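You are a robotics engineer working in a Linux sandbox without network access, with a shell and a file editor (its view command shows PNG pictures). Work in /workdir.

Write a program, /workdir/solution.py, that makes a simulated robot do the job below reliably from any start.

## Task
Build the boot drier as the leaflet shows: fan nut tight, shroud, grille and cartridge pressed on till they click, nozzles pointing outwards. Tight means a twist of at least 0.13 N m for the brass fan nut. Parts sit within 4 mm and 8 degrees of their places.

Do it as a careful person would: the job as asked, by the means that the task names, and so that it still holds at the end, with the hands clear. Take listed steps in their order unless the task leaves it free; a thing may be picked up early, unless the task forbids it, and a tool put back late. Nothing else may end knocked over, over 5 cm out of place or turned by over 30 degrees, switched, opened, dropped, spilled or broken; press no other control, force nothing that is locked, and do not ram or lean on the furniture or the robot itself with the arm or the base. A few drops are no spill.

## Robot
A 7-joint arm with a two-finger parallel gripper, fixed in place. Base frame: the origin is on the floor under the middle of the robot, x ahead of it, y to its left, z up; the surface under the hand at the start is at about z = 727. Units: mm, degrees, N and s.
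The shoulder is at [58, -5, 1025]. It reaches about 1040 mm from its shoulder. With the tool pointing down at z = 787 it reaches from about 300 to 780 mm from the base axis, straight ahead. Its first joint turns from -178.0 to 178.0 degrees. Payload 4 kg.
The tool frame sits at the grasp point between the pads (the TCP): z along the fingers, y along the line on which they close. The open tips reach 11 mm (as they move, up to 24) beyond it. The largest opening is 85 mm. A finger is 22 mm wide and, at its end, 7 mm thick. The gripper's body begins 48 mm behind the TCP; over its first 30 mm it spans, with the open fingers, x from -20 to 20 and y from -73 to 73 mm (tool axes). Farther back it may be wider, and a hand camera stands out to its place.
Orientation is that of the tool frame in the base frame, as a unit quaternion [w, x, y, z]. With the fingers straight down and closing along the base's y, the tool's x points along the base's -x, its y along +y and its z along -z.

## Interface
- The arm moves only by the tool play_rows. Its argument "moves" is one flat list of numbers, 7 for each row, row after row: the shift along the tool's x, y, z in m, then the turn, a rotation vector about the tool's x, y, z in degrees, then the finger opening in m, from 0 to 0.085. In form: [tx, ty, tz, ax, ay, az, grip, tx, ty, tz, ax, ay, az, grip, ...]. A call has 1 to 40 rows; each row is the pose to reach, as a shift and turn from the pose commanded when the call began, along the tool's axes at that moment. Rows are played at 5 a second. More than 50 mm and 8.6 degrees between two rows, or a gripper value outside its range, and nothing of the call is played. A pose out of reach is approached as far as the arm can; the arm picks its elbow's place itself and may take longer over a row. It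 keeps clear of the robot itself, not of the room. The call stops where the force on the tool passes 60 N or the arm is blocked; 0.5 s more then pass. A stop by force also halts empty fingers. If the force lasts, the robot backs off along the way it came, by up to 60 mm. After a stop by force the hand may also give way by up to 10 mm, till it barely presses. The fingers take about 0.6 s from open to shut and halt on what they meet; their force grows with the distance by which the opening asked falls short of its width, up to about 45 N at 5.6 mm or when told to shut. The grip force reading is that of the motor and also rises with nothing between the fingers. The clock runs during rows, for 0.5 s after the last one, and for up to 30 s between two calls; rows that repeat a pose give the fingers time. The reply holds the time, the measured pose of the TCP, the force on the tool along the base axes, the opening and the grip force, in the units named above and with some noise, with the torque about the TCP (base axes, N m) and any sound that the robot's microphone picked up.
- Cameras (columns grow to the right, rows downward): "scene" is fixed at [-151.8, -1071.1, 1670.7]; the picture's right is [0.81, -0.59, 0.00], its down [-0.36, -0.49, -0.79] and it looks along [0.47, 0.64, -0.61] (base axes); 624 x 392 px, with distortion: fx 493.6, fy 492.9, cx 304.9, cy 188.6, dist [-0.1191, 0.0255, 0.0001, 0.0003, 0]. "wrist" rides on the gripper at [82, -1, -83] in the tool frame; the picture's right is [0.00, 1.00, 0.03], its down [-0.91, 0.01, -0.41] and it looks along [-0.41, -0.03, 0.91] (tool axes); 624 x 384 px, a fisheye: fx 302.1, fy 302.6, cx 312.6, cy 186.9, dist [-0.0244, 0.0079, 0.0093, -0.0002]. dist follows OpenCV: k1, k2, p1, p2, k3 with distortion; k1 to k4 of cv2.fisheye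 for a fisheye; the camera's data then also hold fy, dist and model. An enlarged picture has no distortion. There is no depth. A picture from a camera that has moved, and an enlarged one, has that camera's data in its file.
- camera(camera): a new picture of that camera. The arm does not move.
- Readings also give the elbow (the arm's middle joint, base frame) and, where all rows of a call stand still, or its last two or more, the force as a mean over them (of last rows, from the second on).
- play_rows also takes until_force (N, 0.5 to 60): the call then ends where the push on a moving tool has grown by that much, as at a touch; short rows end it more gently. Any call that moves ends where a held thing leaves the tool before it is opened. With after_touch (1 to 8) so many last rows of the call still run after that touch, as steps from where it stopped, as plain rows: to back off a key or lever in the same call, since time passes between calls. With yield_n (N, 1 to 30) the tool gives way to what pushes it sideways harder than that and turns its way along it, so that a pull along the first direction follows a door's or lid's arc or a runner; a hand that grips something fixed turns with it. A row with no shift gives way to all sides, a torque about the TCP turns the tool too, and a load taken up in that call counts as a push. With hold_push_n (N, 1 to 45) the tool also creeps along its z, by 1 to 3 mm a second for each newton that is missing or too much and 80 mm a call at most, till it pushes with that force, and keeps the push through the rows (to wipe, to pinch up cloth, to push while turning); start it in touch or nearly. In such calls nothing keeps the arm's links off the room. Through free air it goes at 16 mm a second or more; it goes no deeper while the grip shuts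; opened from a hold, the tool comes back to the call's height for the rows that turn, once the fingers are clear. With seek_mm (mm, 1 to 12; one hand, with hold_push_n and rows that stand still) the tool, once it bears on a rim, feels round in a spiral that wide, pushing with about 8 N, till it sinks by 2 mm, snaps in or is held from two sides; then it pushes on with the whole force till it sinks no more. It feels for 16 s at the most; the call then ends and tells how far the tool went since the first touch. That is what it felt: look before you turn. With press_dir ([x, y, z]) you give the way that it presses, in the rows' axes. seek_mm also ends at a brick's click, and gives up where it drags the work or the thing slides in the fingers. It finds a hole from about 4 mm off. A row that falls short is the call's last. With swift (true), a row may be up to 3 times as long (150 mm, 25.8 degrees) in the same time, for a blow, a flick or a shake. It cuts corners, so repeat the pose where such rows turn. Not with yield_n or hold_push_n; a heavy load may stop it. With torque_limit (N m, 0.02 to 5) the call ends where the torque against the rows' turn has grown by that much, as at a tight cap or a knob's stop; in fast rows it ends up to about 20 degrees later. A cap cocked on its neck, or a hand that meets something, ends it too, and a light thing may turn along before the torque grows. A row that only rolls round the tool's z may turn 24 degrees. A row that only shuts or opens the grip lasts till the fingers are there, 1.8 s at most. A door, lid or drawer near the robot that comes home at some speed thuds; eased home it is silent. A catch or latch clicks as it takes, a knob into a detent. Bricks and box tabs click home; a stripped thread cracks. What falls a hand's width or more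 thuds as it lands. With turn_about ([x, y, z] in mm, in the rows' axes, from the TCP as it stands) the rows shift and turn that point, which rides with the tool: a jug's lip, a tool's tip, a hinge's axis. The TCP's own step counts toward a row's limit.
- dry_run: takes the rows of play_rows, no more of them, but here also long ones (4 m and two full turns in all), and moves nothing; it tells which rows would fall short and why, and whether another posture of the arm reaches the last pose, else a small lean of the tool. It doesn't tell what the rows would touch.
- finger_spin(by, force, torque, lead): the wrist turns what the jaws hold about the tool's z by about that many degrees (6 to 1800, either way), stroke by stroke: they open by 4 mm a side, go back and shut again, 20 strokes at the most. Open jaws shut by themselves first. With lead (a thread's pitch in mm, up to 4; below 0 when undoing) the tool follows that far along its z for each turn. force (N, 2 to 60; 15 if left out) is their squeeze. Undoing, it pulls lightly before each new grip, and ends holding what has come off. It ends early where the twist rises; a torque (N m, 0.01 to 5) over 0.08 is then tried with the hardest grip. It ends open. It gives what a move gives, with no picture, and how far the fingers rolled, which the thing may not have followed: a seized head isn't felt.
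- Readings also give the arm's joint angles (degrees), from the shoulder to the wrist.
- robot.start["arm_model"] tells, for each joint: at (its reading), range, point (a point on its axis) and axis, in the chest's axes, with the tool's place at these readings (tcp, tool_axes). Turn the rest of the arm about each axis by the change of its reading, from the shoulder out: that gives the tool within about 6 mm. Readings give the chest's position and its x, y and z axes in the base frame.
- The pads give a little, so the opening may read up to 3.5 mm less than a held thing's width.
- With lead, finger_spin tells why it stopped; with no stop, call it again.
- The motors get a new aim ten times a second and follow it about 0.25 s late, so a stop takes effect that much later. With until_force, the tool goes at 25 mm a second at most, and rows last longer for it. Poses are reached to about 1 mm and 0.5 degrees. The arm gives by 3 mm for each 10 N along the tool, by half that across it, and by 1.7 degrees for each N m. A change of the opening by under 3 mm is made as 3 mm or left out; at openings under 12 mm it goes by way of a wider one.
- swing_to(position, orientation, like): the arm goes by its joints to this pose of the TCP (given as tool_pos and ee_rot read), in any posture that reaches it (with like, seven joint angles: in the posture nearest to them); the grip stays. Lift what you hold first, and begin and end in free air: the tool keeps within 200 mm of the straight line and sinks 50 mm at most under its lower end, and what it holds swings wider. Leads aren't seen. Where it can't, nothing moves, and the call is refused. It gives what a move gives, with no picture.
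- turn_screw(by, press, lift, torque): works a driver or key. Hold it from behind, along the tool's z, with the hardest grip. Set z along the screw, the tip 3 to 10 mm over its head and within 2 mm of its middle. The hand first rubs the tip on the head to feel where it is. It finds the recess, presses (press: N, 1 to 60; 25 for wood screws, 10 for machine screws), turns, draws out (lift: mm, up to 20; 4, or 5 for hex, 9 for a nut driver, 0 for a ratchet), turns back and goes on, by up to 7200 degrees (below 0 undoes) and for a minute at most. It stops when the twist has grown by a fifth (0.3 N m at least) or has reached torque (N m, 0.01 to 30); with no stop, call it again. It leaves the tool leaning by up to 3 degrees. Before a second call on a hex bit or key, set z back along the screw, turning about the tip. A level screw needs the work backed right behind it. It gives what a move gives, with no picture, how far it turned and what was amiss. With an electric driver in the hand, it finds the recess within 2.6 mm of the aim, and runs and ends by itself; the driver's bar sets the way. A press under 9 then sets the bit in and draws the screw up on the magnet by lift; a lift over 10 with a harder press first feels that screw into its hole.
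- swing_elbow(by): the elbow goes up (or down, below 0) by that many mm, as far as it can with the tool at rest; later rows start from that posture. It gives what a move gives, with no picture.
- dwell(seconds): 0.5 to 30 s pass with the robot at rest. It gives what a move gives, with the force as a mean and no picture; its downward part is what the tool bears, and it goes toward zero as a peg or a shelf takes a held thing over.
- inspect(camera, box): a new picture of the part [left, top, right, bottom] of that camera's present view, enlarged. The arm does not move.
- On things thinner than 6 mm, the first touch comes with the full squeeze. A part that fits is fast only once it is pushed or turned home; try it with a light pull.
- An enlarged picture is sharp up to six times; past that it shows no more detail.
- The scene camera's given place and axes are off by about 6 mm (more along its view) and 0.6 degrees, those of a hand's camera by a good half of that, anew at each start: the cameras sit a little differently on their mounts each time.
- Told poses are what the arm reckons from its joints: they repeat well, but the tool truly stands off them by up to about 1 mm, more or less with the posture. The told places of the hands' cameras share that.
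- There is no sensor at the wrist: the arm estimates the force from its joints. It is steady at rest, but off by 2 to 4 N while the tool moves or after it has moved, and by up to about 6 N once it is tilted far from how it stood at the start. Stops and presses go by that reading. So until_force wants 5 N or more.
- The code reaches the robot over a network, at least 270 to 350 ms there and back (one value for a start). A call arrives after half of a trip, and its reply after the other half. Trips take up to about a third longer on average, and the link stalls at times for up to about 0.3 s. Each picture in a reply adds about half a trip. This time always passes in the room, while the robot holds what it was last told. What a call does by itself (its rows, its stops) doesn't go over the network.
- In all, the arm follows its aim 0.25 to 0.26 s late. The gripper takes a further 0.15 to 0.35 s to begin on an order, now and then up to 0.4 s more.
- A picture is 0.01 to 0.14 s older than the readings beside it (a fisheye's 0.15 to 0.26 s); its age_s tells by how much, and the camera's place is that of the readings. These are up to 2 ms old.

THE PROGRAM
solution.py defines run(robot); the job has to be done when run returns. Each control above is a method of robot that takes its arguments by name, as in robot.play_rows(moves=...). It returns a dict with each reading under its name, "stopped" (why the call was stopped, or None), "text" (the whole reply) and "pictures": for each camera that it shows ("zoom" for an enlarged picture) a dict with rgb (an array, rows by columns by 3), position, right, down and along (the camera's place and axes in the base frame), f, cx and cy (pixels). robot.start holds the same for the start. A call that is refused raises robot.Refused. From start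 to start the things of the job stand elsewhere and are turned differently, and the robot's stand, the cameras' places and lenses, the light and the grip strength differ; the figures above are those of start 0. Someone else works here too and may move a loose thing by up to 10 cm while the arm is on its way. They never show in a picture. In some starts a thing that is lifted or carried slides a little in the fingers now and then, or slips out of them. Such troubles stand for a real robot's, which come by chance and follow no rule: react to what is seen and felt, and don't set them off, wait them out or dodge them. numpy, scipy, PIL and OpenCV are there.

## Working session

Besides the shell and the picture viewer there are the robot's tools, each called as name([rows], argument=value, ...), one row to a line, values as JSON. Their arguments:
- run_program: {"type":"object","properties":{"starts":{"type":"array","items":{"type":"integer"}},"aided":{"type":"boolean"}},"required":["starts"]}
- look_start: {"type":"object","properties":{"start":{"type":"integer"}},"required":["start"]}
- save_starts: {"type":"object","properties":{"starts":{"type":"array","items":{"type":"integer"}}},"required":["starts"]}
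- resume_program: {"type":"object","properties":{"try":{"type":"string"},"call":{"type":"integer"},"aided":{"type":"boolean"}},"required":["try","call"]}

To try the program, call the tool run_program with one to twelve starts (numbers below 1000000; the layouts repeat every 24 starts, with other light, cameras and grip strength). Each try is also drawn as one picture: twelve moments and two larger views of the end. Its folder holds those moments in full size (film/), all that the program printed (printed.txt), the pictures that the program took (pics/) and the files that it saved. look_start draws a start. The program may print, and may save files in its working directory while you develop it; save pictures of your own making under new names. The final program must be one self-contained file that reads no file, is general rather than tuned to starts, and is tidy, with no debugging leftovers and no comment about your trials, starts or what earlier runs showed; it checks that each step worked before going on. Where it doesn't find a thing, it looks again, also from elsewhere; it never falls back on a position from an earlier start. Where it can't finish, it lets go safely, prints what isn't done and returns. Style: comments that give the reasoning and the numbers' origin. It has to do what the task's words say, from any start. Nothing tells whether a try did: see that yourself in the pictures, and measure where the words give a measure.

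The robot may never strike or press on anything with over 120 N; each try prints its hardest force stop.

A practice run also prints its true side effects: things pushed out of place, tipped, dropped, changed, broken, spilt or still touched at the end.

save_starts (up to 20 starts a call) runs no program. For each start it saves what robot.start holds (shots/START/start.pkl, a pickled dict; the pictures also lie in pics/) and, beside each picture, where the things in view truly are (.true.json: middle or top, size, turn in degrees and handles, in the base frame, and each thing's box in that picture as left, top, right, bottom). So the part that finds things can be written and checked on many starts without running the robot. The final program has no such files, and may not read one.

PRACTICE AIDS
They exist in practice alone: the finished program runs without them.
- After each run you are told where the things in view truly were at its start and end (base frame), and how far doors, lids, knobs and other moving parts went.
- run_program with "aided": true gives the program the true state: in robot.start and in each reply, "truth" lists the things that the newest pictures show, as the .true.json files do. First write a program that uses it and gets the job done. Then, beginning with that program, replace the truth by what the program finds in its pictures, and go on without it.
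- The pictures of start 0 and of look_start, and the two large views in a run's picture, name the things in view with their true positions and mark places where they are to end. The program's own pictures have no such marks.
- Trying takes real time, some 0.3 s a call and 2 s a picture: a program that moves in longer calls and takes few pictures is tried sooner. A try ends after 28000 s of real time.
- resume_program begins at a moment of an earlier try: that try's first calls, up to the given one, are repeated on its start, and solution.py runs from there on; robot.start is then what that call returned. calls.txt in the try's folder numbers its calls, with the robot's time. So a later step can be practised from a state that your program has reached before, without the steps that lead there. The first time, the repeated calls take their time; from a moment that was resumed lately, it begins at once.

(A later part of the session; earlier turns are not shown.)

```bash
cd /workdir && wc -l src/*.py && cat src/a_geometry.py src/b_parts.py
```

```text
  233 src/a_geometry.py
  116 src/b_parts.py
  350 src/c_vision.py
  124 src/d_scene.py
  112 src/e_arm.py
  935 total
import functools
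import itertools

import cv2
import numpy as np
from scipy import ndimage, sparse
from scipy.spatial.transform import Rotation

# ---------------------------------------------------------------------------
# Geometry. Lengths are in mm, angles in degrees, poses are 4 x 4 matrices.
# ---------------------------------------------------------------------------

UP = np.array([0.0, 0.0, 1.0])


def length(v):
    return np.sqrt(np.einsum('...i,...i', v, v))


def unit(v):
    v = np.asarray(v, float)
    return v / np.maximum(length(v), 1e-9)[..., None]


def pose(axes=np.eye(3), place=(0, 0, 0)):
    T = np.eye(4)
    T[:3, :3], T[:3, 3] = axes, place
    return T


def shift(x=0.0, y=0.0, z=0.0):
    return pose(place=(x, y, z))


def turn(x=0.0, y=0.0, z=0.0):
    """The pose that turns by a rotation vector."""
    return pose(cv2.Rodrigues(np.radians([x, y, z]))[0])


def turn_about(point, vector):
    return shift(*point) @ turn(*vector) @ shift(*-np.asarray(point, float))


def inverse(T):
    return pose(T[:3, :3].T, -T[:3, :3].T @ T[:3, 3])


def apply(T, points):
    return np.asarray(points, float) @ T[:3, :3].T + T[:3, 3]


def rotation_vector(T):
    return np.degrees(Rotation.from_matrix(T[:3, :3]).as_rotvec())


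def angle_between(a, b):
    return np.degrees(np.arccos(np.clip(np.sum(unit(a) * unit(b), -1), -1, 1)))


def gap(A, B):
    """Distance and angle between two poses."""
    cosine = (np.trace(A[:3, :3].T @ B[:3, :3]) - 1) / 2
    return np.linalg.norm(A[:3, 3] - B[:3, 3]), np.degrees(np.arccos(np.clip(cosine, -1, 1)))


def aligning(a, b):
    """The shortest rotation vector that takes direction a to direction b."""
    return unit(np.cross(a, b)) * angle_between(a, b)


def blend(A, B, share):
    D = inverse(A) @ B
    return A @ shift(*D[:3, 3] * share) @ turn(*rotation_vector(D) * share)


def polygon(half, corner, count):
    """A closed line round a rectangle with rounded corners, with so many points on each corner."""
    angles = np.radians(np.linspace(0, 90, count))
    arcs = [np.multiply(sign, np.subtract(half, corner))
            + corner * np.c_[np.cos(angles + k * np.pi / 2), np.sin(angles + k * np.pi / 2)]
            for k, sign in enumerate(((1, 1), (-1, 1), (-1, -1), (1, -1)))]
    return np.vstack(arcs + [arcs[0][:1]])


def outline(half, corner, step):
    """Evenly spaced points and their tangents on that line."""
    line = polygon(half, corner, 31)
    run = np.r_[0, np.cumsum(np.linalg.norm(np.diff(line, axis=0), axis=1))]
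    count = 4 * max(3, round(run[-1] / step / 4))

    def at(s):
        s = s % run[-1]
        return np.c_[np.interp(s, run, line[:, 0]), np.interp(s, run, line[:, 1]), np.zeros(len(s))]

    s = (np.arange(count) + 0.5) * run[-1] / count
    return at(s), unit(at(s + 0.3) - at(s - 0.3))


def spaced(low, high, step):
    count = max(1, round((high - low) / step))
    return low + (np.arange(count) + 0.5) * (high - low) / count


class Solid:
    """A prism along z whose section is a rectangle with rounded corners (at most a circle).

    It may have a bore of the same kind right through it. A soft one has all its edges rounded.
    `rims` names the edges that show in a picture: T and B are the outer ones at the top and the
    bottom, t and b those of the bore, S is the outline of the sides.
    """

    def __init__(self, size, low, high, corner=0.0, bore=0.0, bore_corner=0.0, rims='TBStb',
                 frame=np.eye(4), soft=False):
        self.half = np.r_[np.broadcast_to(size, 2), high - low] / 2
        self.corner, self.bore, self.bore_corner = corner, np.broadcast_to(bore, 2) / 2, bore_corner
        self.hollow = self.bore.any()
        self.rims, self.soft = rims, soft
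        self.frame = frame @ shift(z=(low + high) / 2)
        self.into, self.radius = inverse(self.frame), np.linalg.norm(self.half)

    def own_distance(self, p):
        """Signed distance to the surface, for points in the solid's own frame."""
        def beyond(u, v):
            return np.hypot(np.maximum(u, 0), np.maximum(v, 0)) + np.minimum(np.maximum(u, v), 0)

        x, y, z = np.abs(p[..., 0]), np.abs(p[..., 1]), np.abs(p[..., 2])
        core = beyond(x - self.half[0] + self.corner, y - self.half[1] + self.corner)
        if self.soft:
            return beyond(core, z - self.half[2] + self.corner) - self.corner
        side = core - self.corner
        if self.hollow:
            inner = self.bore - self.bore_corner
            side = np.maximum(side, self.bore_corner - beyond(x - inner[0], y - inner[1]))
        return beyond(side, z - self.half[2])

    def hides(self, points, eye, depth):
        """Which lines of sight from the points to the eye run more than `depth` into the solid."""
        p, eye = apply(self.into, points), apply(self.into, eye)
        way = unit(eye - p) + 1e-9
        half = self.half - depth
        a, b = (-half - p) / way, (half - p) / way
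        enter = np.maximum(np.minimum(a, b).max(1), 0)
        leave = np.minimum(np.maximum(a, b).min(1), np.linalg.norm(eye - p, axis=1))
        hidden = leave > enter
        if hidden.any() and (self.corner or self.hollow):
            i = np.flatnonzero(hidden)
            s = enter[i, None] + (leave - enter)[i, None] * spaced(0, 1, 1 / (32 if self.hollow else 10))
            hidden[i] = self.own_distance(p[i, None] + s[..., None] * way[i, None]).min(1) < -depth
        return hidden

    def edges(self, step):
        """Rows of point, tangent and radius: a rounded edge shows that far beside its axis."""
        rows = []
        for letter in '' if self.soft else self.rims.replace('S', ''):
            if letter in 'TB':
                p, t = outline(self.half[:2], self.corner, step)
            elif self.hollow:
                p, t = outline(self.bore, self.bore_corner, step)
            else:
                continue
            p[:, 2] = self.half[2] if letter in 'Tt' else -self.half[2]
            rows.append(np.c_[p, t, np.zeros(len(p))])
        core = self.half - self.corner * np.array([1, 1, self.soft])
        for axis in ((0, 1, 2) if self.soft else (2,)) if 'S' in self.rims else ():
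            ends = [{-c, c} for c in core.round(6)]
            ends[axis] = spaced(-core[axis], core[axis], step)
            for sign in (1, -1) if self.corner else (1,):
                rows.append([[*p, *np.eye(3)[axis] * sign, self.corner] for p in itertools.product(*ends)])
        rows = np.vstack(rows) if rows else np.zeros((0, 7))
        return np.c_[apply(self.frame, rows[:, :3]), rows[:, 3:6] @ self.frame[:3, :3].T, rows[:, 6]]

    def hull(self):
        """The corners of a convex body that is nowhere more than 0.2 mm smaller than the solid."""
        count, rings = int(1.5 + 1.5 * np.sqrt(self.corner)), []
        for angle in np.linspace(0, np.pi / 2, count) if self.soft else [0]:
            inward, downward = self.corner * (1 - np.cos(angle)), self.soft * self.corner * (1 - np.sin(angle))
            ring = polygon(self.half[:2] - inward, self.corner - inward, count)[:-1]
            rings += [np.c_[ring, np.full(len(ring), sign * (self.half[2] - downward))] for sign in (1, -1)]
        return apply(self.frame, np.vstack(rings))

    def skin(self, step):
        """Points on the outer surface."""
        ring = outline(self.half[:2], self.corner, step)[0]
        levels = np.linspace(-1, 1, int(2 * self.half[2] / step) + 2) * self.half[2]
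        face = np.array(list(itertools.product(spaced(-self.half[0], self.half[0], step),
                                               spaced(-self.half[1], self.half[1], step), levels[[0, -1]])))
        p = np.vstack([ring + z * UP for z in levels] + [face[self.own_distance(face) < 0.01]])
        if self.soft:
            core = np.clip(p, self.corner - self.half, self.half - self.corner)
            p = core + self.corner * unit(p - core)
        return apply(self.frame, p)


def cylinder(diameter, low, high, bore=0.0, **more):
    return Solid(diameter, low, high, diameter / 2, bore, bore / 2, **more)


class Shape:
    """A rigid union of solids."""

    def __init__(self, solids, step=3.0):
        self.solids = solids
        self.edges = np.vstack([s.edges(step) for s in solids])
        self.hulls = [s.hull() for s in solids]
        self.balls = np.array([[*s.frame[:3, 3], s.radius] for s in solids])
        skin = np.vstack([s.skin(2 * step) for s in solids])
        self.skin = skin[self.distance(skin) > -0.3]
        self.middle = (self.skin.min(0) + self.skin.max(0)) / 2
        self.radius = np.linalg.norm(self.skin - self.middle, axis=1).max()

    def distance(self, points):
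        return np.min([s.own_distance(apply(s.into, points)) for s in self.solids], 0)

    def hides(self, points, eye, depth=0.3):
        to_balls, hidden = self.balls[:, :3] - eye, np.zeros(len(points), bool)
        passes = np.sum(to_balls ** 2, 1) - (unit(points - eye) @ to_balls.T) ** 2 < self.balls[:, 3] ** 2
        for solid, near in zip(self.solids, passes.T):
            near = near & ~hidden
            if solid.half.min() > depth and near.any():
                hidden[near] = solid.hides(points[near], eye, depth)
        return hidden

    def contour(self, eye):
        """Points and tangents of the edges that an eye sees, all in the shape's frame."""
        p, t, radius = self.edges[:, :3], self.edges[:, 3:6], self.edges[:, 6:]
        sight = eye - p
        sight -= t * np.sum(sight * t, 1, keepdims=True)
        across = np.linalg.norm(sight, axis=1, keepdims=True)
        sine = np.minimum(radius / np.maximum(across, 1e-6), 1)
        p = p + radius * (np.cross(t, unit(sight)) * np.sqrt(1 - sine ** 2) + unit(sight) * sine)
        # An edge that is seen nearly end on has no direction in the picture.
        seen = (np.linalg.norm(np.cross(t, unit(eye - p)), axis=1) > 0.15) & ~self.hides(p, eye)
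        return p[seen], t[seen]


# ---------------------------------------------------------------------------
# The kit and the hand. All sizes were measured in enlarged pictures. A part's
# frame has its origin in the middle of its foot, with z up as it is built in.
# ---------------------------------------------------------------------------

ROUND = 0  # a symmetry: any turn about z


class Kind:
    """A sort of thing. `marks` are the sharp edges by which it is measured, `folds` its symmetry."""

    def __init__(self, name, solids, colour, folds, count=1, marks=None, step=3.0):
        self.name, self.colour, self.folds, self.count = name, colour, folds, count
        self.shape = Shape(solids, step)
        self.marks = Shape(marks, step) if marks else self.shape


class Thing:
    def __init__(self, kind, where):
        self.kind, self.pose, self.built_in = kind, where, False

    @property
    def middle(self):
        return apply(self.pose, self.kind.shape.middle)

    @property
    def skin(self):
        return apply(self.pose, self.kind.shape.skin)

    def distance(self, points):
        return self.kind.shape.distance(apply(inverse(self.pose), points))


SOCKETS = [shift(x, y) for x in (-104, 104) for y in (-45, 45)]
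SHAFT, WELL = shift(0, 28), shift(0, -52)
DECK, SOCKET_TOP, SPIGOT = 53.0, 74.0, 20.0


def base_solids(rims):
    return [Solid((310, 170), 0, DECK, 16, rims=rims),
            *(Solid(38, DECK, SOCKET_TOP, 4, 26.2, 1, 'TtB', place) for place in SOCKETS),
            cylinder(66, DECK, 60, 60.2, rims='Tt', frame=SHAFT),
            cylinder(30, DECK, 64, 21.4, rims='Tt', frame=WELL),
            cylinder(47, DECK, DECK + 0.3, rims=rims[:1], frame=SHAFT),
            cylinder(18, DECK, 59, rims='T', frame=SHAFT),
            cylinder(8, 59, 85, rims='S', frame=SHAFT),
            cylinder(6, 85, 96, rims='TS', frame=SHAFT)]


def duct_solids(height, rims='TBSt'):
    return [Solid(25.4, 0, SPIGOT, 2, 19.8, 0.5, 'BSb'), Solid(32, SPIGOT, height, 3, 26.2, 1, rims)]


SNOUT = shift(z=52.4) @ turn(y=55)
BASE = Kind('base', base_solids('TBS'), 'blue', 1, marks=base_solids(''))
ROTOR = Kind('fan rotor', [cylinder(48, 0, 14, rims='TBS'), cylinder(18, 14, 26, 8.6, rims='TSt')], 'dark', ROUND, step=2)
NUT = Kind('fan nut', [cylinder(20, 0, 12.5, 7.6)], 'yellow', ROUND, step=1.2)
SHROUD = Kind('shroud', [cylinder(58, 0, 68.5, 52.9), cylinder(53, 45, 47.5, 43.8, rims='t')], 'green', ROUND)
FILTER = Kind('filter', [cylinder(50.7, 0, 9), cylinder(14, 9, 23)], 'light', ROUND, step=2)
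CARTRIDGE = Kind('cartridge', [cylinder(17, 0, 2, rims='B'), cylinder(19.4, 1.2, 10, rims='BS'), cylinder(26, 10, 32),
                               cylinder(22, 32, 34, rims='T')], 'purple', ROUND, step=1.5)
GRILLE = Kind('grille', [cylinder(51, 0, 6, rims='BS'), cylinder(58, 6, 20), cylinder(52, 20, 23, 44, rims='Tt'),
                         cylinder(12, 20, 23, rims='T')], 'grey', ROUND)
DISH = Kind('drip dish', [Solid((84, 58), 0, 16, 6, (78, 52), 3, 'TBSt'), Solid((78, 52), 0, 3, 3, 39.4, 1, 'b'),
                          Solid(44.6, 3, 10, 3, 39.4, 1, 'Tt')], 'grey', 2, 4)
LONG = Kind('long duct', duct_solids(116), 'grey', 4, 4)
SHORT = Kind('short duct', duct_solids(72), 'yellow', 4, 2)
NOZZLE = Kind('nozzle', duct_solids(50, 'TBS') + [Solid((25, 34), -15.3, 68.7, 9, frame=SNOUT, soft=True)], 'orange', 1, 4,
              step=2)


# The mat carries three wooden racks. Its frame lies in its top face, 12 mm over the table.
MAT_SIZE, MAT_HEIGHT = (884, 349), 12.0
DUCT_RACK, NOZZLE_RACK = shift(-312.5, 90), shift(247.5, 7.5)
DUCT_HOLES = [DUCT_RACK @ shift(x, y) for x in (-70, 0, 70) for y in (-35, 35)]
NOZZLE_HOLES = [NOZZLE_RACK @ shift(y=y) for y in (-111, -37, 37, 111)]


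def rack_solids(size, height, place, holes):
    return [Solid(size, 0, height, 3, rims='TB', frame=place),
            *(Solid(26.2, height - 0.1, height, 1, rims='T', frame=hole) for hole in holes)]


RACK = Kind('duct rack', rack_solids((186.6, 116.6), 14, DUCT_RACK, DUCT_HOLES), 'wood', 2)
MAT = Kind('mat', [Solid(MAT_SIZE, -MAT_HEIGHT, 0, 11, rims='T'), *RACK.shape.solids,
                   *rack_solids((46.6, 268.6), 18, NOZZLE_RACK, NOZZLE_HOLES),
                   Solid(41, 0, 10, 3, 20.4, 10.2, 'TBt', shift(387.5, -25))], None, 1, step=5)


def finger_reach(opening):
    """How far the tips lie beyond the TCP: they swing on 57 mm links, from 11 mm (open) to 24 mm."""
    return min(np.sqrt(57.15 ** 2 - (opening / 2 - 4.9) ** 2) - 32, 24.5)


@functools.lru_cache(None)
def hand(opening):
    """The gripper at an opening, with its cameras and the last link of the arm, in the tool frame."""
    def link(a, b, width):
        way = np.subtract(b, a)
        frame = shift(0, *np.add(a, b) / 2) @ turn(x=np.degrees(np.arctan2(way[1], way[0]))) @ turn(y=90)
        return Solid((13, np.linalg.norm(way) + 13), -width / 2, width / 2, 6.5, frame=side @ frame)

    y, tip = opening / 2, finger_reach(opening)
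    body = [Solid((44, 56), -85, -48, 8), Solid((76, 86), -110, -72, 30), cylinder(80, -190, -105),
            cylinder(94, -350, -190), Solid((28, 34), -121, -82, frame=shift(-42)),
            Solid((44, 44), -116, -80, 5, frame=shift(85)), Solid((50, 24), -128, -100, frame=shift(52)),
            Solid((50, 90), -168, -136, 8, frame=shift(54))]
    fingers = []
    for side in (np.eye(4), turn(z=180)):
        fingers += [Solid((22, 7), tip - 38, tip, frame=side @ shift(y=y + 3.5)),
                    Solid((20, 8), tip - 48, tip - 6, frame=side @ shift(y=y + 9)),
                    link((y + 7, tip - 44), (13, -79), 38),
                    link((y + 20, tip - 50), (57 + opening / 12, -65 - 0.3 * opening), 28)]
    return Kind('hand', body + fingers, 'grey', 1, marks=fingers, step=5)
```

```bash
cd /workdir && cat src/c_vision.py
```

```text
# ---------------------------------------------------------------------------
# Vision. A thing is found by matching its outline, as seen from all sides,
# against the edges of a picture. It is measured by moving its model until the
# model's edges lie on those of all pictures that show it.
# ---------------------------------------------------------------------------

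# Hue range (degrees) and least saturation of the coloured things, once the table is made grey.
COLOURS = {'orange': (10, 50, 0.30), 'yellow': (30, 70, 0.25), 'wood': (15, 60, 0.15), 'green': (100, 170, 0.25),
           'blue': (175, 230, 0.15), 'purple': (250, 320, 0.20)}
BINS = 8  # directions of an edge
TILE = 16  # a search covers so many cells each way at a time


def ramp(value, zero, one):
    return np.clip((value - zero) / (one - zero), 0, 1)


def sample(image, at):
    at = at.astype(np.float32)
    return cv2.remap(image, at[..., 0], at[..., 1], cv2.INTER_LINEAR, borderMode=cv2.BORDER_REPLICATE)


class View:
    """An enlarged picture of the hand camera, which is free of distortion, and the hand that is in it."""

    def __init__(self, picture, mount_error, white, gripper):
        u, _, vt = np.linalg.svd(np.c_[picture['right'], picture['down'], picture['along']])
        self.told = pose(u @ vt, picture['position'])
        self.frame = self.told @ mount_error
        # The told centre counts from the picture's corner, OpenCV from the middle of the first pixel.
        self.f, self.centre = picture['f'], np.array([picture['cx'], picture['cy']]) - 0.5
        self.rgb, self.white, self.gripper = np.asarray(picture['rgb']), white, gripper
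        self.size = np.array(self.rgb.shape[1::-1])
        self.image = cv2.GaussianBlur(self.rgb.astype(np.float32), (0, 0), 0.8)
        self.grain = np.percentile(np.linalg.norm(self.image[::3, 2:] - self.image[::3, :-2], axis=2), 40) + 0.5
        self.colours = {}

    @property
    def eye(self):
        return self.frame[:3, 3]

    def project(self, points):
        p = apply(inverse(self.frame), points)
        return p[..., :2] / np.maximum(p[..., 2:], 1) * self.f + self.centre

    def rays(self, pixels):
        return unit(np.c_[(pixels - self.centre) / self.f, np.ones(len(pixels))] @ self.frame[:3, :3].T)

    def covers(self, point, radius):
        """Whether a part of this ball is in the picture."""
        return np.all(np.abs(self.project(point) - self.size / 2) < self.size / 2 + radius * self.f / length(point - self.eye))

    def shows(self, points, others=()):
        """Which points are in the picture and behind neither the hand nor one of the other things."""
        at = self.project(points)
        seen = np.all((at > 3) & (at < self.size - 4), 1)
        sight = unit(points - self.eye)
        for other in (self.gripper, *others):
            way = other.middle - self.eye
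            near = seen & (way @ way - (sight @ way) ** 2 < other.kind.shape.radius ** 2)
            if near.any():
                into = inverse(other.pose)
                depth = -0.7 if other is self.gripper else 1.0
                seen[near] = ~other.kind.marks.hides(apply(into, points[near]), apply(into, self.eye), depth)
        return seen

    def inset(self, shape, where, pixels):
        """How far pixels lie inside a shape's silhouette."""
        inset = np.full(len(pixels), -np.inf)
        for corners in shape.hulls:
            hull = cv2.convexHull(self.project(apply(where, corners)).astype(np.float32))[:, 0].astype(float)
            sides = np.roll(hull, -1, 0) - hull
            real = length(sides) > 0.05
            inward = unit(sides[real, ::-1] * (-1, 1))
            inset = np.maximum(inset, np.min(pixels @ inward.T - np.sum(hull[real] * inward, 1), 1, initial=np.inf))
        return inset

    def likeness(self, colour):
        """How well each pixel suits a colour, from 0 to 1."""
        if colour not in self.colours:
            hue, saturation, value = cv2.split(cv2.cvtColor((self.image / self.white + 8).astype(np.float32),
                                                            cv2.COLOR_RGB2HSV))
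            if colour in COLOURS:
                low, high, least = COLOURS[colour]
                suits = ramp(np.minimum(hue - low, high - hue), -8, 0) * ramp(saturation, least / 2, least)
            else:
                suits = ramp(saturation, 0.45, 0.3) if colour else np.ones_like(value)
            self.colours[colour] = suits
        return self.colours[colour]

    def edgels(self):
        """Pixel, unit gradient and strength of each point on an edge of the picture."""
        dx, dy = (cv2.Sobel(self.image, cv2.CV_32F, *order) for order in ((1, 0), (0, 1)))
        y, x = np.nonzero(cv2.Canny(dx.astype(np.int16), dy.astype(np.int16), 8 * self.grain, 16 * self.grain,
                                    L2gradient=True))
        dx, dy = dx[y, x], dy[y, x]
        angle = np.arctan2(2 * np.sum(dx * dy, 1), np.sum(dx * dx - dy * dy, 1)) / 2
        step = np.sqrt(np.sum(dx * dx + dy * dy, 1)) / 4
        return np.c_[x, y].astype(float), np.c_[np.cos(angle), np.sin(angle)], self.strength(step)

    def strength(self, step):
        """The weight, from 0 to 1, of a step in colour across two pixels."""
        return step ** 2 / (step ** 2 + (3 * self.grain) ** 2)

    def contour(self, shape, where, others):
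        p, t = shape.contour(apply(inverse(where), self.eye))
        p, t = apply(where, p), t @ where[:3, :3].T
        # Points that fall together in the picture count once.
        apart = np.unique(np.round(self.project(p) / 2) @ (1, 1e5), return_index=True)[1]
        seen = apart[self.shows(p[apart], others)]
        return p[seen], t[seen]

    def edges_beside(self, shape, where, others, colour, reach):
        """For each visible edge point of a model: the way across, and where the picture has edges along that way."""
        p, t = self.contour(shape, where, others)
        if len(p) < 6:
            return None
        across = unit(np.cross(t, p - self.eye))
        at = self.project(p)
        per_mm, along = self.project(p + across) - at, 2 * unit(self.project(p + t) - at)[:, None]
        pixel = 1 / np.median(length(per_mm))
        last = max(int(reach / pixel), 3) + 2
        offsets = np.arange(-last, last + 1) * pixel
        line = at[:, None] + per_mm[:, None] * offsets[:, None]
        before, here, after = (sample(self.image, line + side * along) for side in (-1, 0, 1))
        mean = (before + here + after) / 3
        step = length(mean[:, 2:] - mean[:, :-2])
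        a, b, c = step[:, :-2], step[:, 1:-1], step[:, 2:]
        askew = length(after - before)[:, 2:-2]
        weights = ((b > a) & (b >= c)) * self.strength(b) * ramp(askew / (b + self.grain), 1.1, 0.6)
        # An edge has the thing's colour on one side; that of the silhouette has it inside, and seldom outside too.
        inset, beside = self.inset(shape, where, np.r_[at, at + unit(per_mm)]).reshape(2, -1)
        outer = inset < 0.1
        suits = sample(self.likeness(colour), line)
        inside, outside = np.where((beside > inset)[:, None], (suits[:, 4:], suits[:, :-4]), (suits[:, :-4], suits[:, 4:]))
        weights *= 0.15 + 0.85 * np.where(outer[:, None], inside * (1 - 0.3 * outside * (colour in COLOURS)),
                                          np.maximum(inside, outside))
        offsets = offsets[2:-2] + pixel * np.clip((c - a) / np.maximum(2 * (2 * b - a - c), 1e-6), -1, 1)
        # Of several edges the boldest draws most.
        pulls = weights * np.sqrt(b / np.max(b * (weights > 0.2) + self.grain, 1, keepdims=True))
        best = np.argsort(-pulls * (1 - 0.5 * np.abs(offsets) / (last * pixel)), 1)[:, :6]
        # An edge just inside the silhouette can't be told from it.
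        clear = outer | (inset > 2.5)
        return [v[clear] for v in (p, across, outer, np.full(len(p), pixel), np.tile(self.frame, (len(p), 1, 1)),
                                   *(np.take_along_axis(v, best, 1) for v in (offsets, weights, pulls)))]


class Match:
    """The visible edge points of a model at one pose, each with the picture's edges beside it (offsets in mm)."""

    def __init__(self, kind, where, views, others, reach, shape=None):
        self.pivot = apply(where, kind.shape.middle)
        parts = [[np.zeros((0, *size)) for size in ((3,), (3,), (), (), (4, 4), (6,), (6,), (6,))]]
        for view in views:
            if view.covers(self.pivot, 0.7 * kind.shape.radius):
                parts.append(view.edges_beside(shape or kind.shape, where, others, kind.colour, reach))
        (self.points, self.across, self.outer, self.pixel, self.frames,
         self.offsets, self.weights, self.pulls) = map(np.concatenate, zip(*filter(None, parts)))
        # How each point moves across its edge as the thing shifts (mm) and turns (degrees) about its middle.
        self.slopes = np.c_[self.across, np.radians(np.cross(self.points - self.pivot, self.across))]

    def agreement(self, moved=0.0, blur=0.3):
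        """For each point: how well it lies on an edge."""
        width = np.hypot(blur, 0.8 * self.pixel)[:, None]
        return np.max(self.weights * np.exp(-0.5 * ((self.offsets - np.reshape(moved, (-1, 1))) / width) ** 2), 1)

    def score(self, moved=0.0, blur=0.3):
        """The share of the model's edges that the pictures show. Inner ones are often faint and count half."""
        counts = 0.5 + 0.5 * self.outer
        return counts @ self.agreement(moved, blur) / (counts.sum() + 8)

    def evidence(self):
        """Grows with each point on an edge and falls with each that finds none: this compares rival poses."""
        return np.sum(self.agreement() - 0.2 - 0.15 * self.outer)

    def solve(self, slopes, blurs, trust, drift):
        """The change that brings the points onto edges, drawn ever more narrowly to the nearest ones.

        `trust` is the information matrix of what was known before, `drift` the change made since.
        """
        change = np.zeros(slopes.shape[1])
        for blur in blurs:
            width = np.hypot(blur, 0.5 * self.pixel)
            pull = self.pulls * np.exp(-0.5 * ((self.offsets - (slopes @ change)[:, None]) / width[:, None]) ** 2)
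            total = pull.sum(1) + 1e-9
            # Neighbours on one edge err alike, so about four of them make one measurement.
            weight = total / (total + 0.3) / width ** 2 / 4
            change = np.linalg.solve(slopes.T @ (slopes * weight[:, None]) + trust,
                                     slopes.T @ (weight * np.sum(pull * self.offsets, 1) / total) - trust @ drift)
        return change


def moved(where, pivot, change):
    return shift(*change[:3]) @ turn_about(pivot, change[3:6]) @ where


def doubt(shifts, turns, axes=np.eye(3)):
    """The information matrix for these standard deviations along and about some axes."""
    both = np.kron(np.eye(2), axes)
    return both @ np.diag(1 / np.r_[np.broadcast_to(shifts, 3), np.broadcast_to(turns, 3)] ** 2) @ both.T


def fit(kind, where, views, others=(), reaches=(6, 3, 1.5), trust=doubt(10, 15), shape=None):
    """Moves a model onto the edges within each reach in turn. Gives its pose and its score."""
    drift, score = np.zeros(6), 0.0
    for reach in reaches:
        match = Match(kind, where, views, others, reach, shape)
        change = match.solve(match.slopes, reach * np.array([0.5, 0.5, 0.4, 0.3, 0.25, 0.2, 0.15]), trust, drift)
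        where, drift, score = moved(where, match.pivot, change), drift + change, match.score(match.slopes @ change)
    return where, score


def calibrate(base, views, error):
    """Finds how the camera truly sits on its mount: only then do all views agree on the base."""
    drift = np.zeros(12)
    trust = np.kron(np.diag([1, 0]), doubt(20, 5)) + np.kron(np.diag([0, 1]), doubt((4, 4, 6), 0.4))
    for reach in (10, 8, 5, 3, 2, 1.5, 1.5):
        match = Match(BASE, base.pose, views, (), reach, BASE.shape if reach > 3 else BASE.marks)
        lever = np.radians(np.cross(match.points - match.frames[:, :3, 3], match.across))
        mount = np.hstack([-np.einsum('nij,ni->nj', match.frames[:, :3, :3], v) for v in (match.across, lever)])
        slopes = np.c_[match.slopes, mount]
        change = match.solve(slopes, reach * np.array([0.5, 0.5, 0.4, 0.3, 0.25, 0.2]), trust, drift)
        base.pose, drift = moved(base.pose, match.pivot, change), drift + change
        error = error @ shift(*change[6:9]) @ turn(*change[9:])
        for view in views:
            view.frame = view.told @ error
    return error, match.score(slopes @ change)


@functools.lru_cache(None)
def templates(kind, lean):
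    """The kind's outline from every side within `lean` of its top and at every roll, on a grid of cells.

    Gives a sparse matrix with one row for each, their rotations into the camera's axes, the size
    of a cell and the number of cells from the middle to the border.
    """
    shape, count, side = kind.shape, 48, 14
    cell = shape.radius / (side - 1.5)
    turns, columns, runs = [], [], []
    for polar in np.arange(0, lean + 1, 15 if kind.folds == ROUND else 18):
        round_about = 360 / kind.folds if kind.folds else 0
        for azimuth in spaced(0, round_about, 20 / max(np.sin(np.radians(polar)), 0.01)):
            camera = shift(*shape.middle) @ turn(z=azimuth) @ turn(y=polar) @ shift(z=450) @ turn(x=180)
            p, t = shape.contour(camera[:3, 3])
            run = np.cumsum(length(np.cross(t, camera[:3, 2])))
            some = np.searchsorted(run, spaced(0, run[-1], run[-1] / count))
            a, b = ((q[:, 0] + 1j * q[:, 1]) * 450 / q[:, 2] / cell
                    for q in (apply(inverse(camera), p[some] + ahead * t[some]) for ahead in (0, 1)))
            for roll in spaced(0, 360, 10 if kind.folds else 10 / max(np.sin(np.radians(polar)), 0.01)):
                spin = np.exp(1j * np.radians(roll))
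                x, y = (np.clip(np.round(part(a * spin)), -side, side) + side for part in (np.real, np.imag))
                way = np.round(np.angle((b - a) * spin) / np.pi * BINS) % BINS
                columns.append((way * (2 * side + 1) + y) * (2 * side + 1) + x)
                turns.append((turn(z=roll) @ inverse(camera))[:3, :3])
                runs.append(run[-1])
    rows = np.repeat(np.arange(len(turns)), count)
    # A side with few edges is the more easily matched by chance, so it counts for less.
    worth = np.repeat((np.array(runs) / max(runs)) ** 0.3 / count, count).astype(np.float32)
    matrix = sparse.csr_matrix((worth, (rows, np.concatenate(columns).astype(int))),
                               (len(turns), BINS * (2 * side + 1) ** 2))
    return matrix, np.array(turns), cell, side


def loose_edges(view, colour, known):
    """Rays to both ends, and the strength, of each bit of edge in that colour which no known thing explains."""
    at, normal, strength = view.edgels
    x, y = at.astype(int).T
    strength = strength * cv2.dilate(view.likeness(colour), None, iterations=2)[y, x]
    explained = np.zeros(view.size[::-1], np.uint8)
    for corners in view.gripper.kind.marks.hulls:
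        hull = np.clip(view.project(apply(view.gripper.pose, corners)), -3e4, 3e4).astype(np.int32)
        cv2.fillConvexPoly(explained, cv2.convexHull(hull), 1)
    for thing in known:
        if view.covers(thing.middle, thing.kind.shape.radius):
            p, t = view.contour(thing.kind.shape, thing.pose, ())
            cv2.polylines(explained, np.round(view.project(np.stack([p - 2 * t, p + 2 * t], 1))).astype(np.int32), False, 1)
    keep = (strength > 0.25) & (cv2.dilate(explained, None)[y, x] == 0)
    return view.rays(at[keep]), view.rays(at[keep] + normal[keep, ::-1] * (-1, 1)), strength[keep]


def match_tile(kind, lean, view, edges, middle):
    """The poses near a point at which the kind's outline suits the loose edges best, with their scores."""
    matrix, turns, cell, side = templates(kind, lean)
    distance = np.linalg.norm(middle - view.eye)
    axes = turn(*aligning(view.frame[:3, 2], middle - view.eye))[:3, :3] @ view.frame[:3, :3]
    width = TILE + 2 * side
    near = edges[0] @ axes[:, 2] > np.cos(0.72 * width * cell / distance)
    edges = [values[near] for values in edges]
    a, b = ((rays @ axes[:, :2]) / (rays @ axes[:, 2:]) * distance / cell for rays in edges[:2])
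    index = np.round(a + width // 2).astype(int)
    inside = np.all((index >= 0) & (index < width), 1)
    way = np.round(np.arctan2(*(b - a)[inside].T[::-1]) / np.pi * BINS).astype(int) % BINS
    field = np.zeros((BINS, width, width), np.float32)
    np.maximum.at(field, (way, index[inside, 1], index[inside, 0]), edges[2][inside])
    if field.max(0).sum() < 35:
        return []
    # The templates are coarse, so an edge also counts a little in the next direction and the next cell.
    for axis in range(3):
        field = np.maximum(field, 0.6 * ndimage.maximum_filter1d(field, 3, axis, mode='nearest' if axis else 'wrap'))
    # In a tangle of edges every outline finds some, so the tangle's own level is taken off.
    field -= 0.6 * ndimage.uniform_filter(field.mean(0), 5)
    windows = np.lib.stride_tricks.sliding_window_view(field, (TILE, TILE), (1, 2))
    scores = matrix @ windows.reshape(-1, TILE * TILE)
    cells, best = scores.argmax(1), scores.max(1)
    found = []
    for i in np.argsort(-best)[:25]:
        if best[i] > max(0.3, 0.75 * best.max()):
            place = middle + axes[:, :2] @ (np.array(divmod(cells[i], TILE)[::-1]) - TILE // 2) * cell
            found.append((best[i], pose(axes @ turns[i], place) @ shift(*-kind.shape.middle), view))
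    return found


def proposals(kind, views, known, level, lean=180, within=lambda points: True):
    """Rough poses of a kind, best first, wherever the views show loose edges near a level."""
    found, stride, tiles = [], TILE * templates(kind, lean)[2], {}
    for view in views:
        edges = loose_edges(view, kind.colour, known)
        rays = edges[0][edges[0][:, 2] < -0.3]
        spots = view.eye + rays * (level - view.eye[2]) / rays[:, 2:]
        spots = spots[np.broadcast_to(within(spots), len(spots))]
        around = [np.round(spots[:, :2] / stride + step) @ (1, 1j) for step in itertools.product((-0.3, 0.3), repeat=2)]
        for tile, count in zip(*np.unique(around, return_counts=True)):
            if count > 30:
                tiles.setdefault((tile.real * stride, tile.imag * stride, level), []).append((view, edges))
    for middle, seen in tiles.items():
        # The two views that have the tile nearest to their middle will do.
        for view, edges in sorted(seen, key=lambda s: length(s[0].project(middle) - s[0].size * (0.5, 0.45)))[:2]:
            found += match_tile(kind, lean, view, edges, np.array(middle))
    return sorted(found, key=lambda f: -f[0])


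def difference(kind, A, B):
    """Distance and angle between two poses of a kind, but for its symmetry."""
    distance = np.linalg.norm(apply(A, kind.shape.middle) - apply(B, kind.shape.middle))
    if kind.folds == ROUND:
        return distance, angle_between(A[:3, 2], B[:3, 2])
    return distance, min(gap(A @ turn(z=360 * k / kind.folds), B)[1] for k in range(kind.folds))


def in_depth(kind, where, eye, views, others, span):
    """Slides a pose along the line of sight of the view that proposed it until the other views agree."""
    match = Match(kind, where, views, others, 0.7 * span)
    way = unit(match.pivot - eye)
    blur = kind.shape.radius / 30 + 0.5
    score, depth = max((match.score(match.across @ way * depth, blur) - 0.02 * abs(depth) / span, depth)
                       for depth in spaced(-span, span, blur))
    return shift(*way * depth) @ where, score
```

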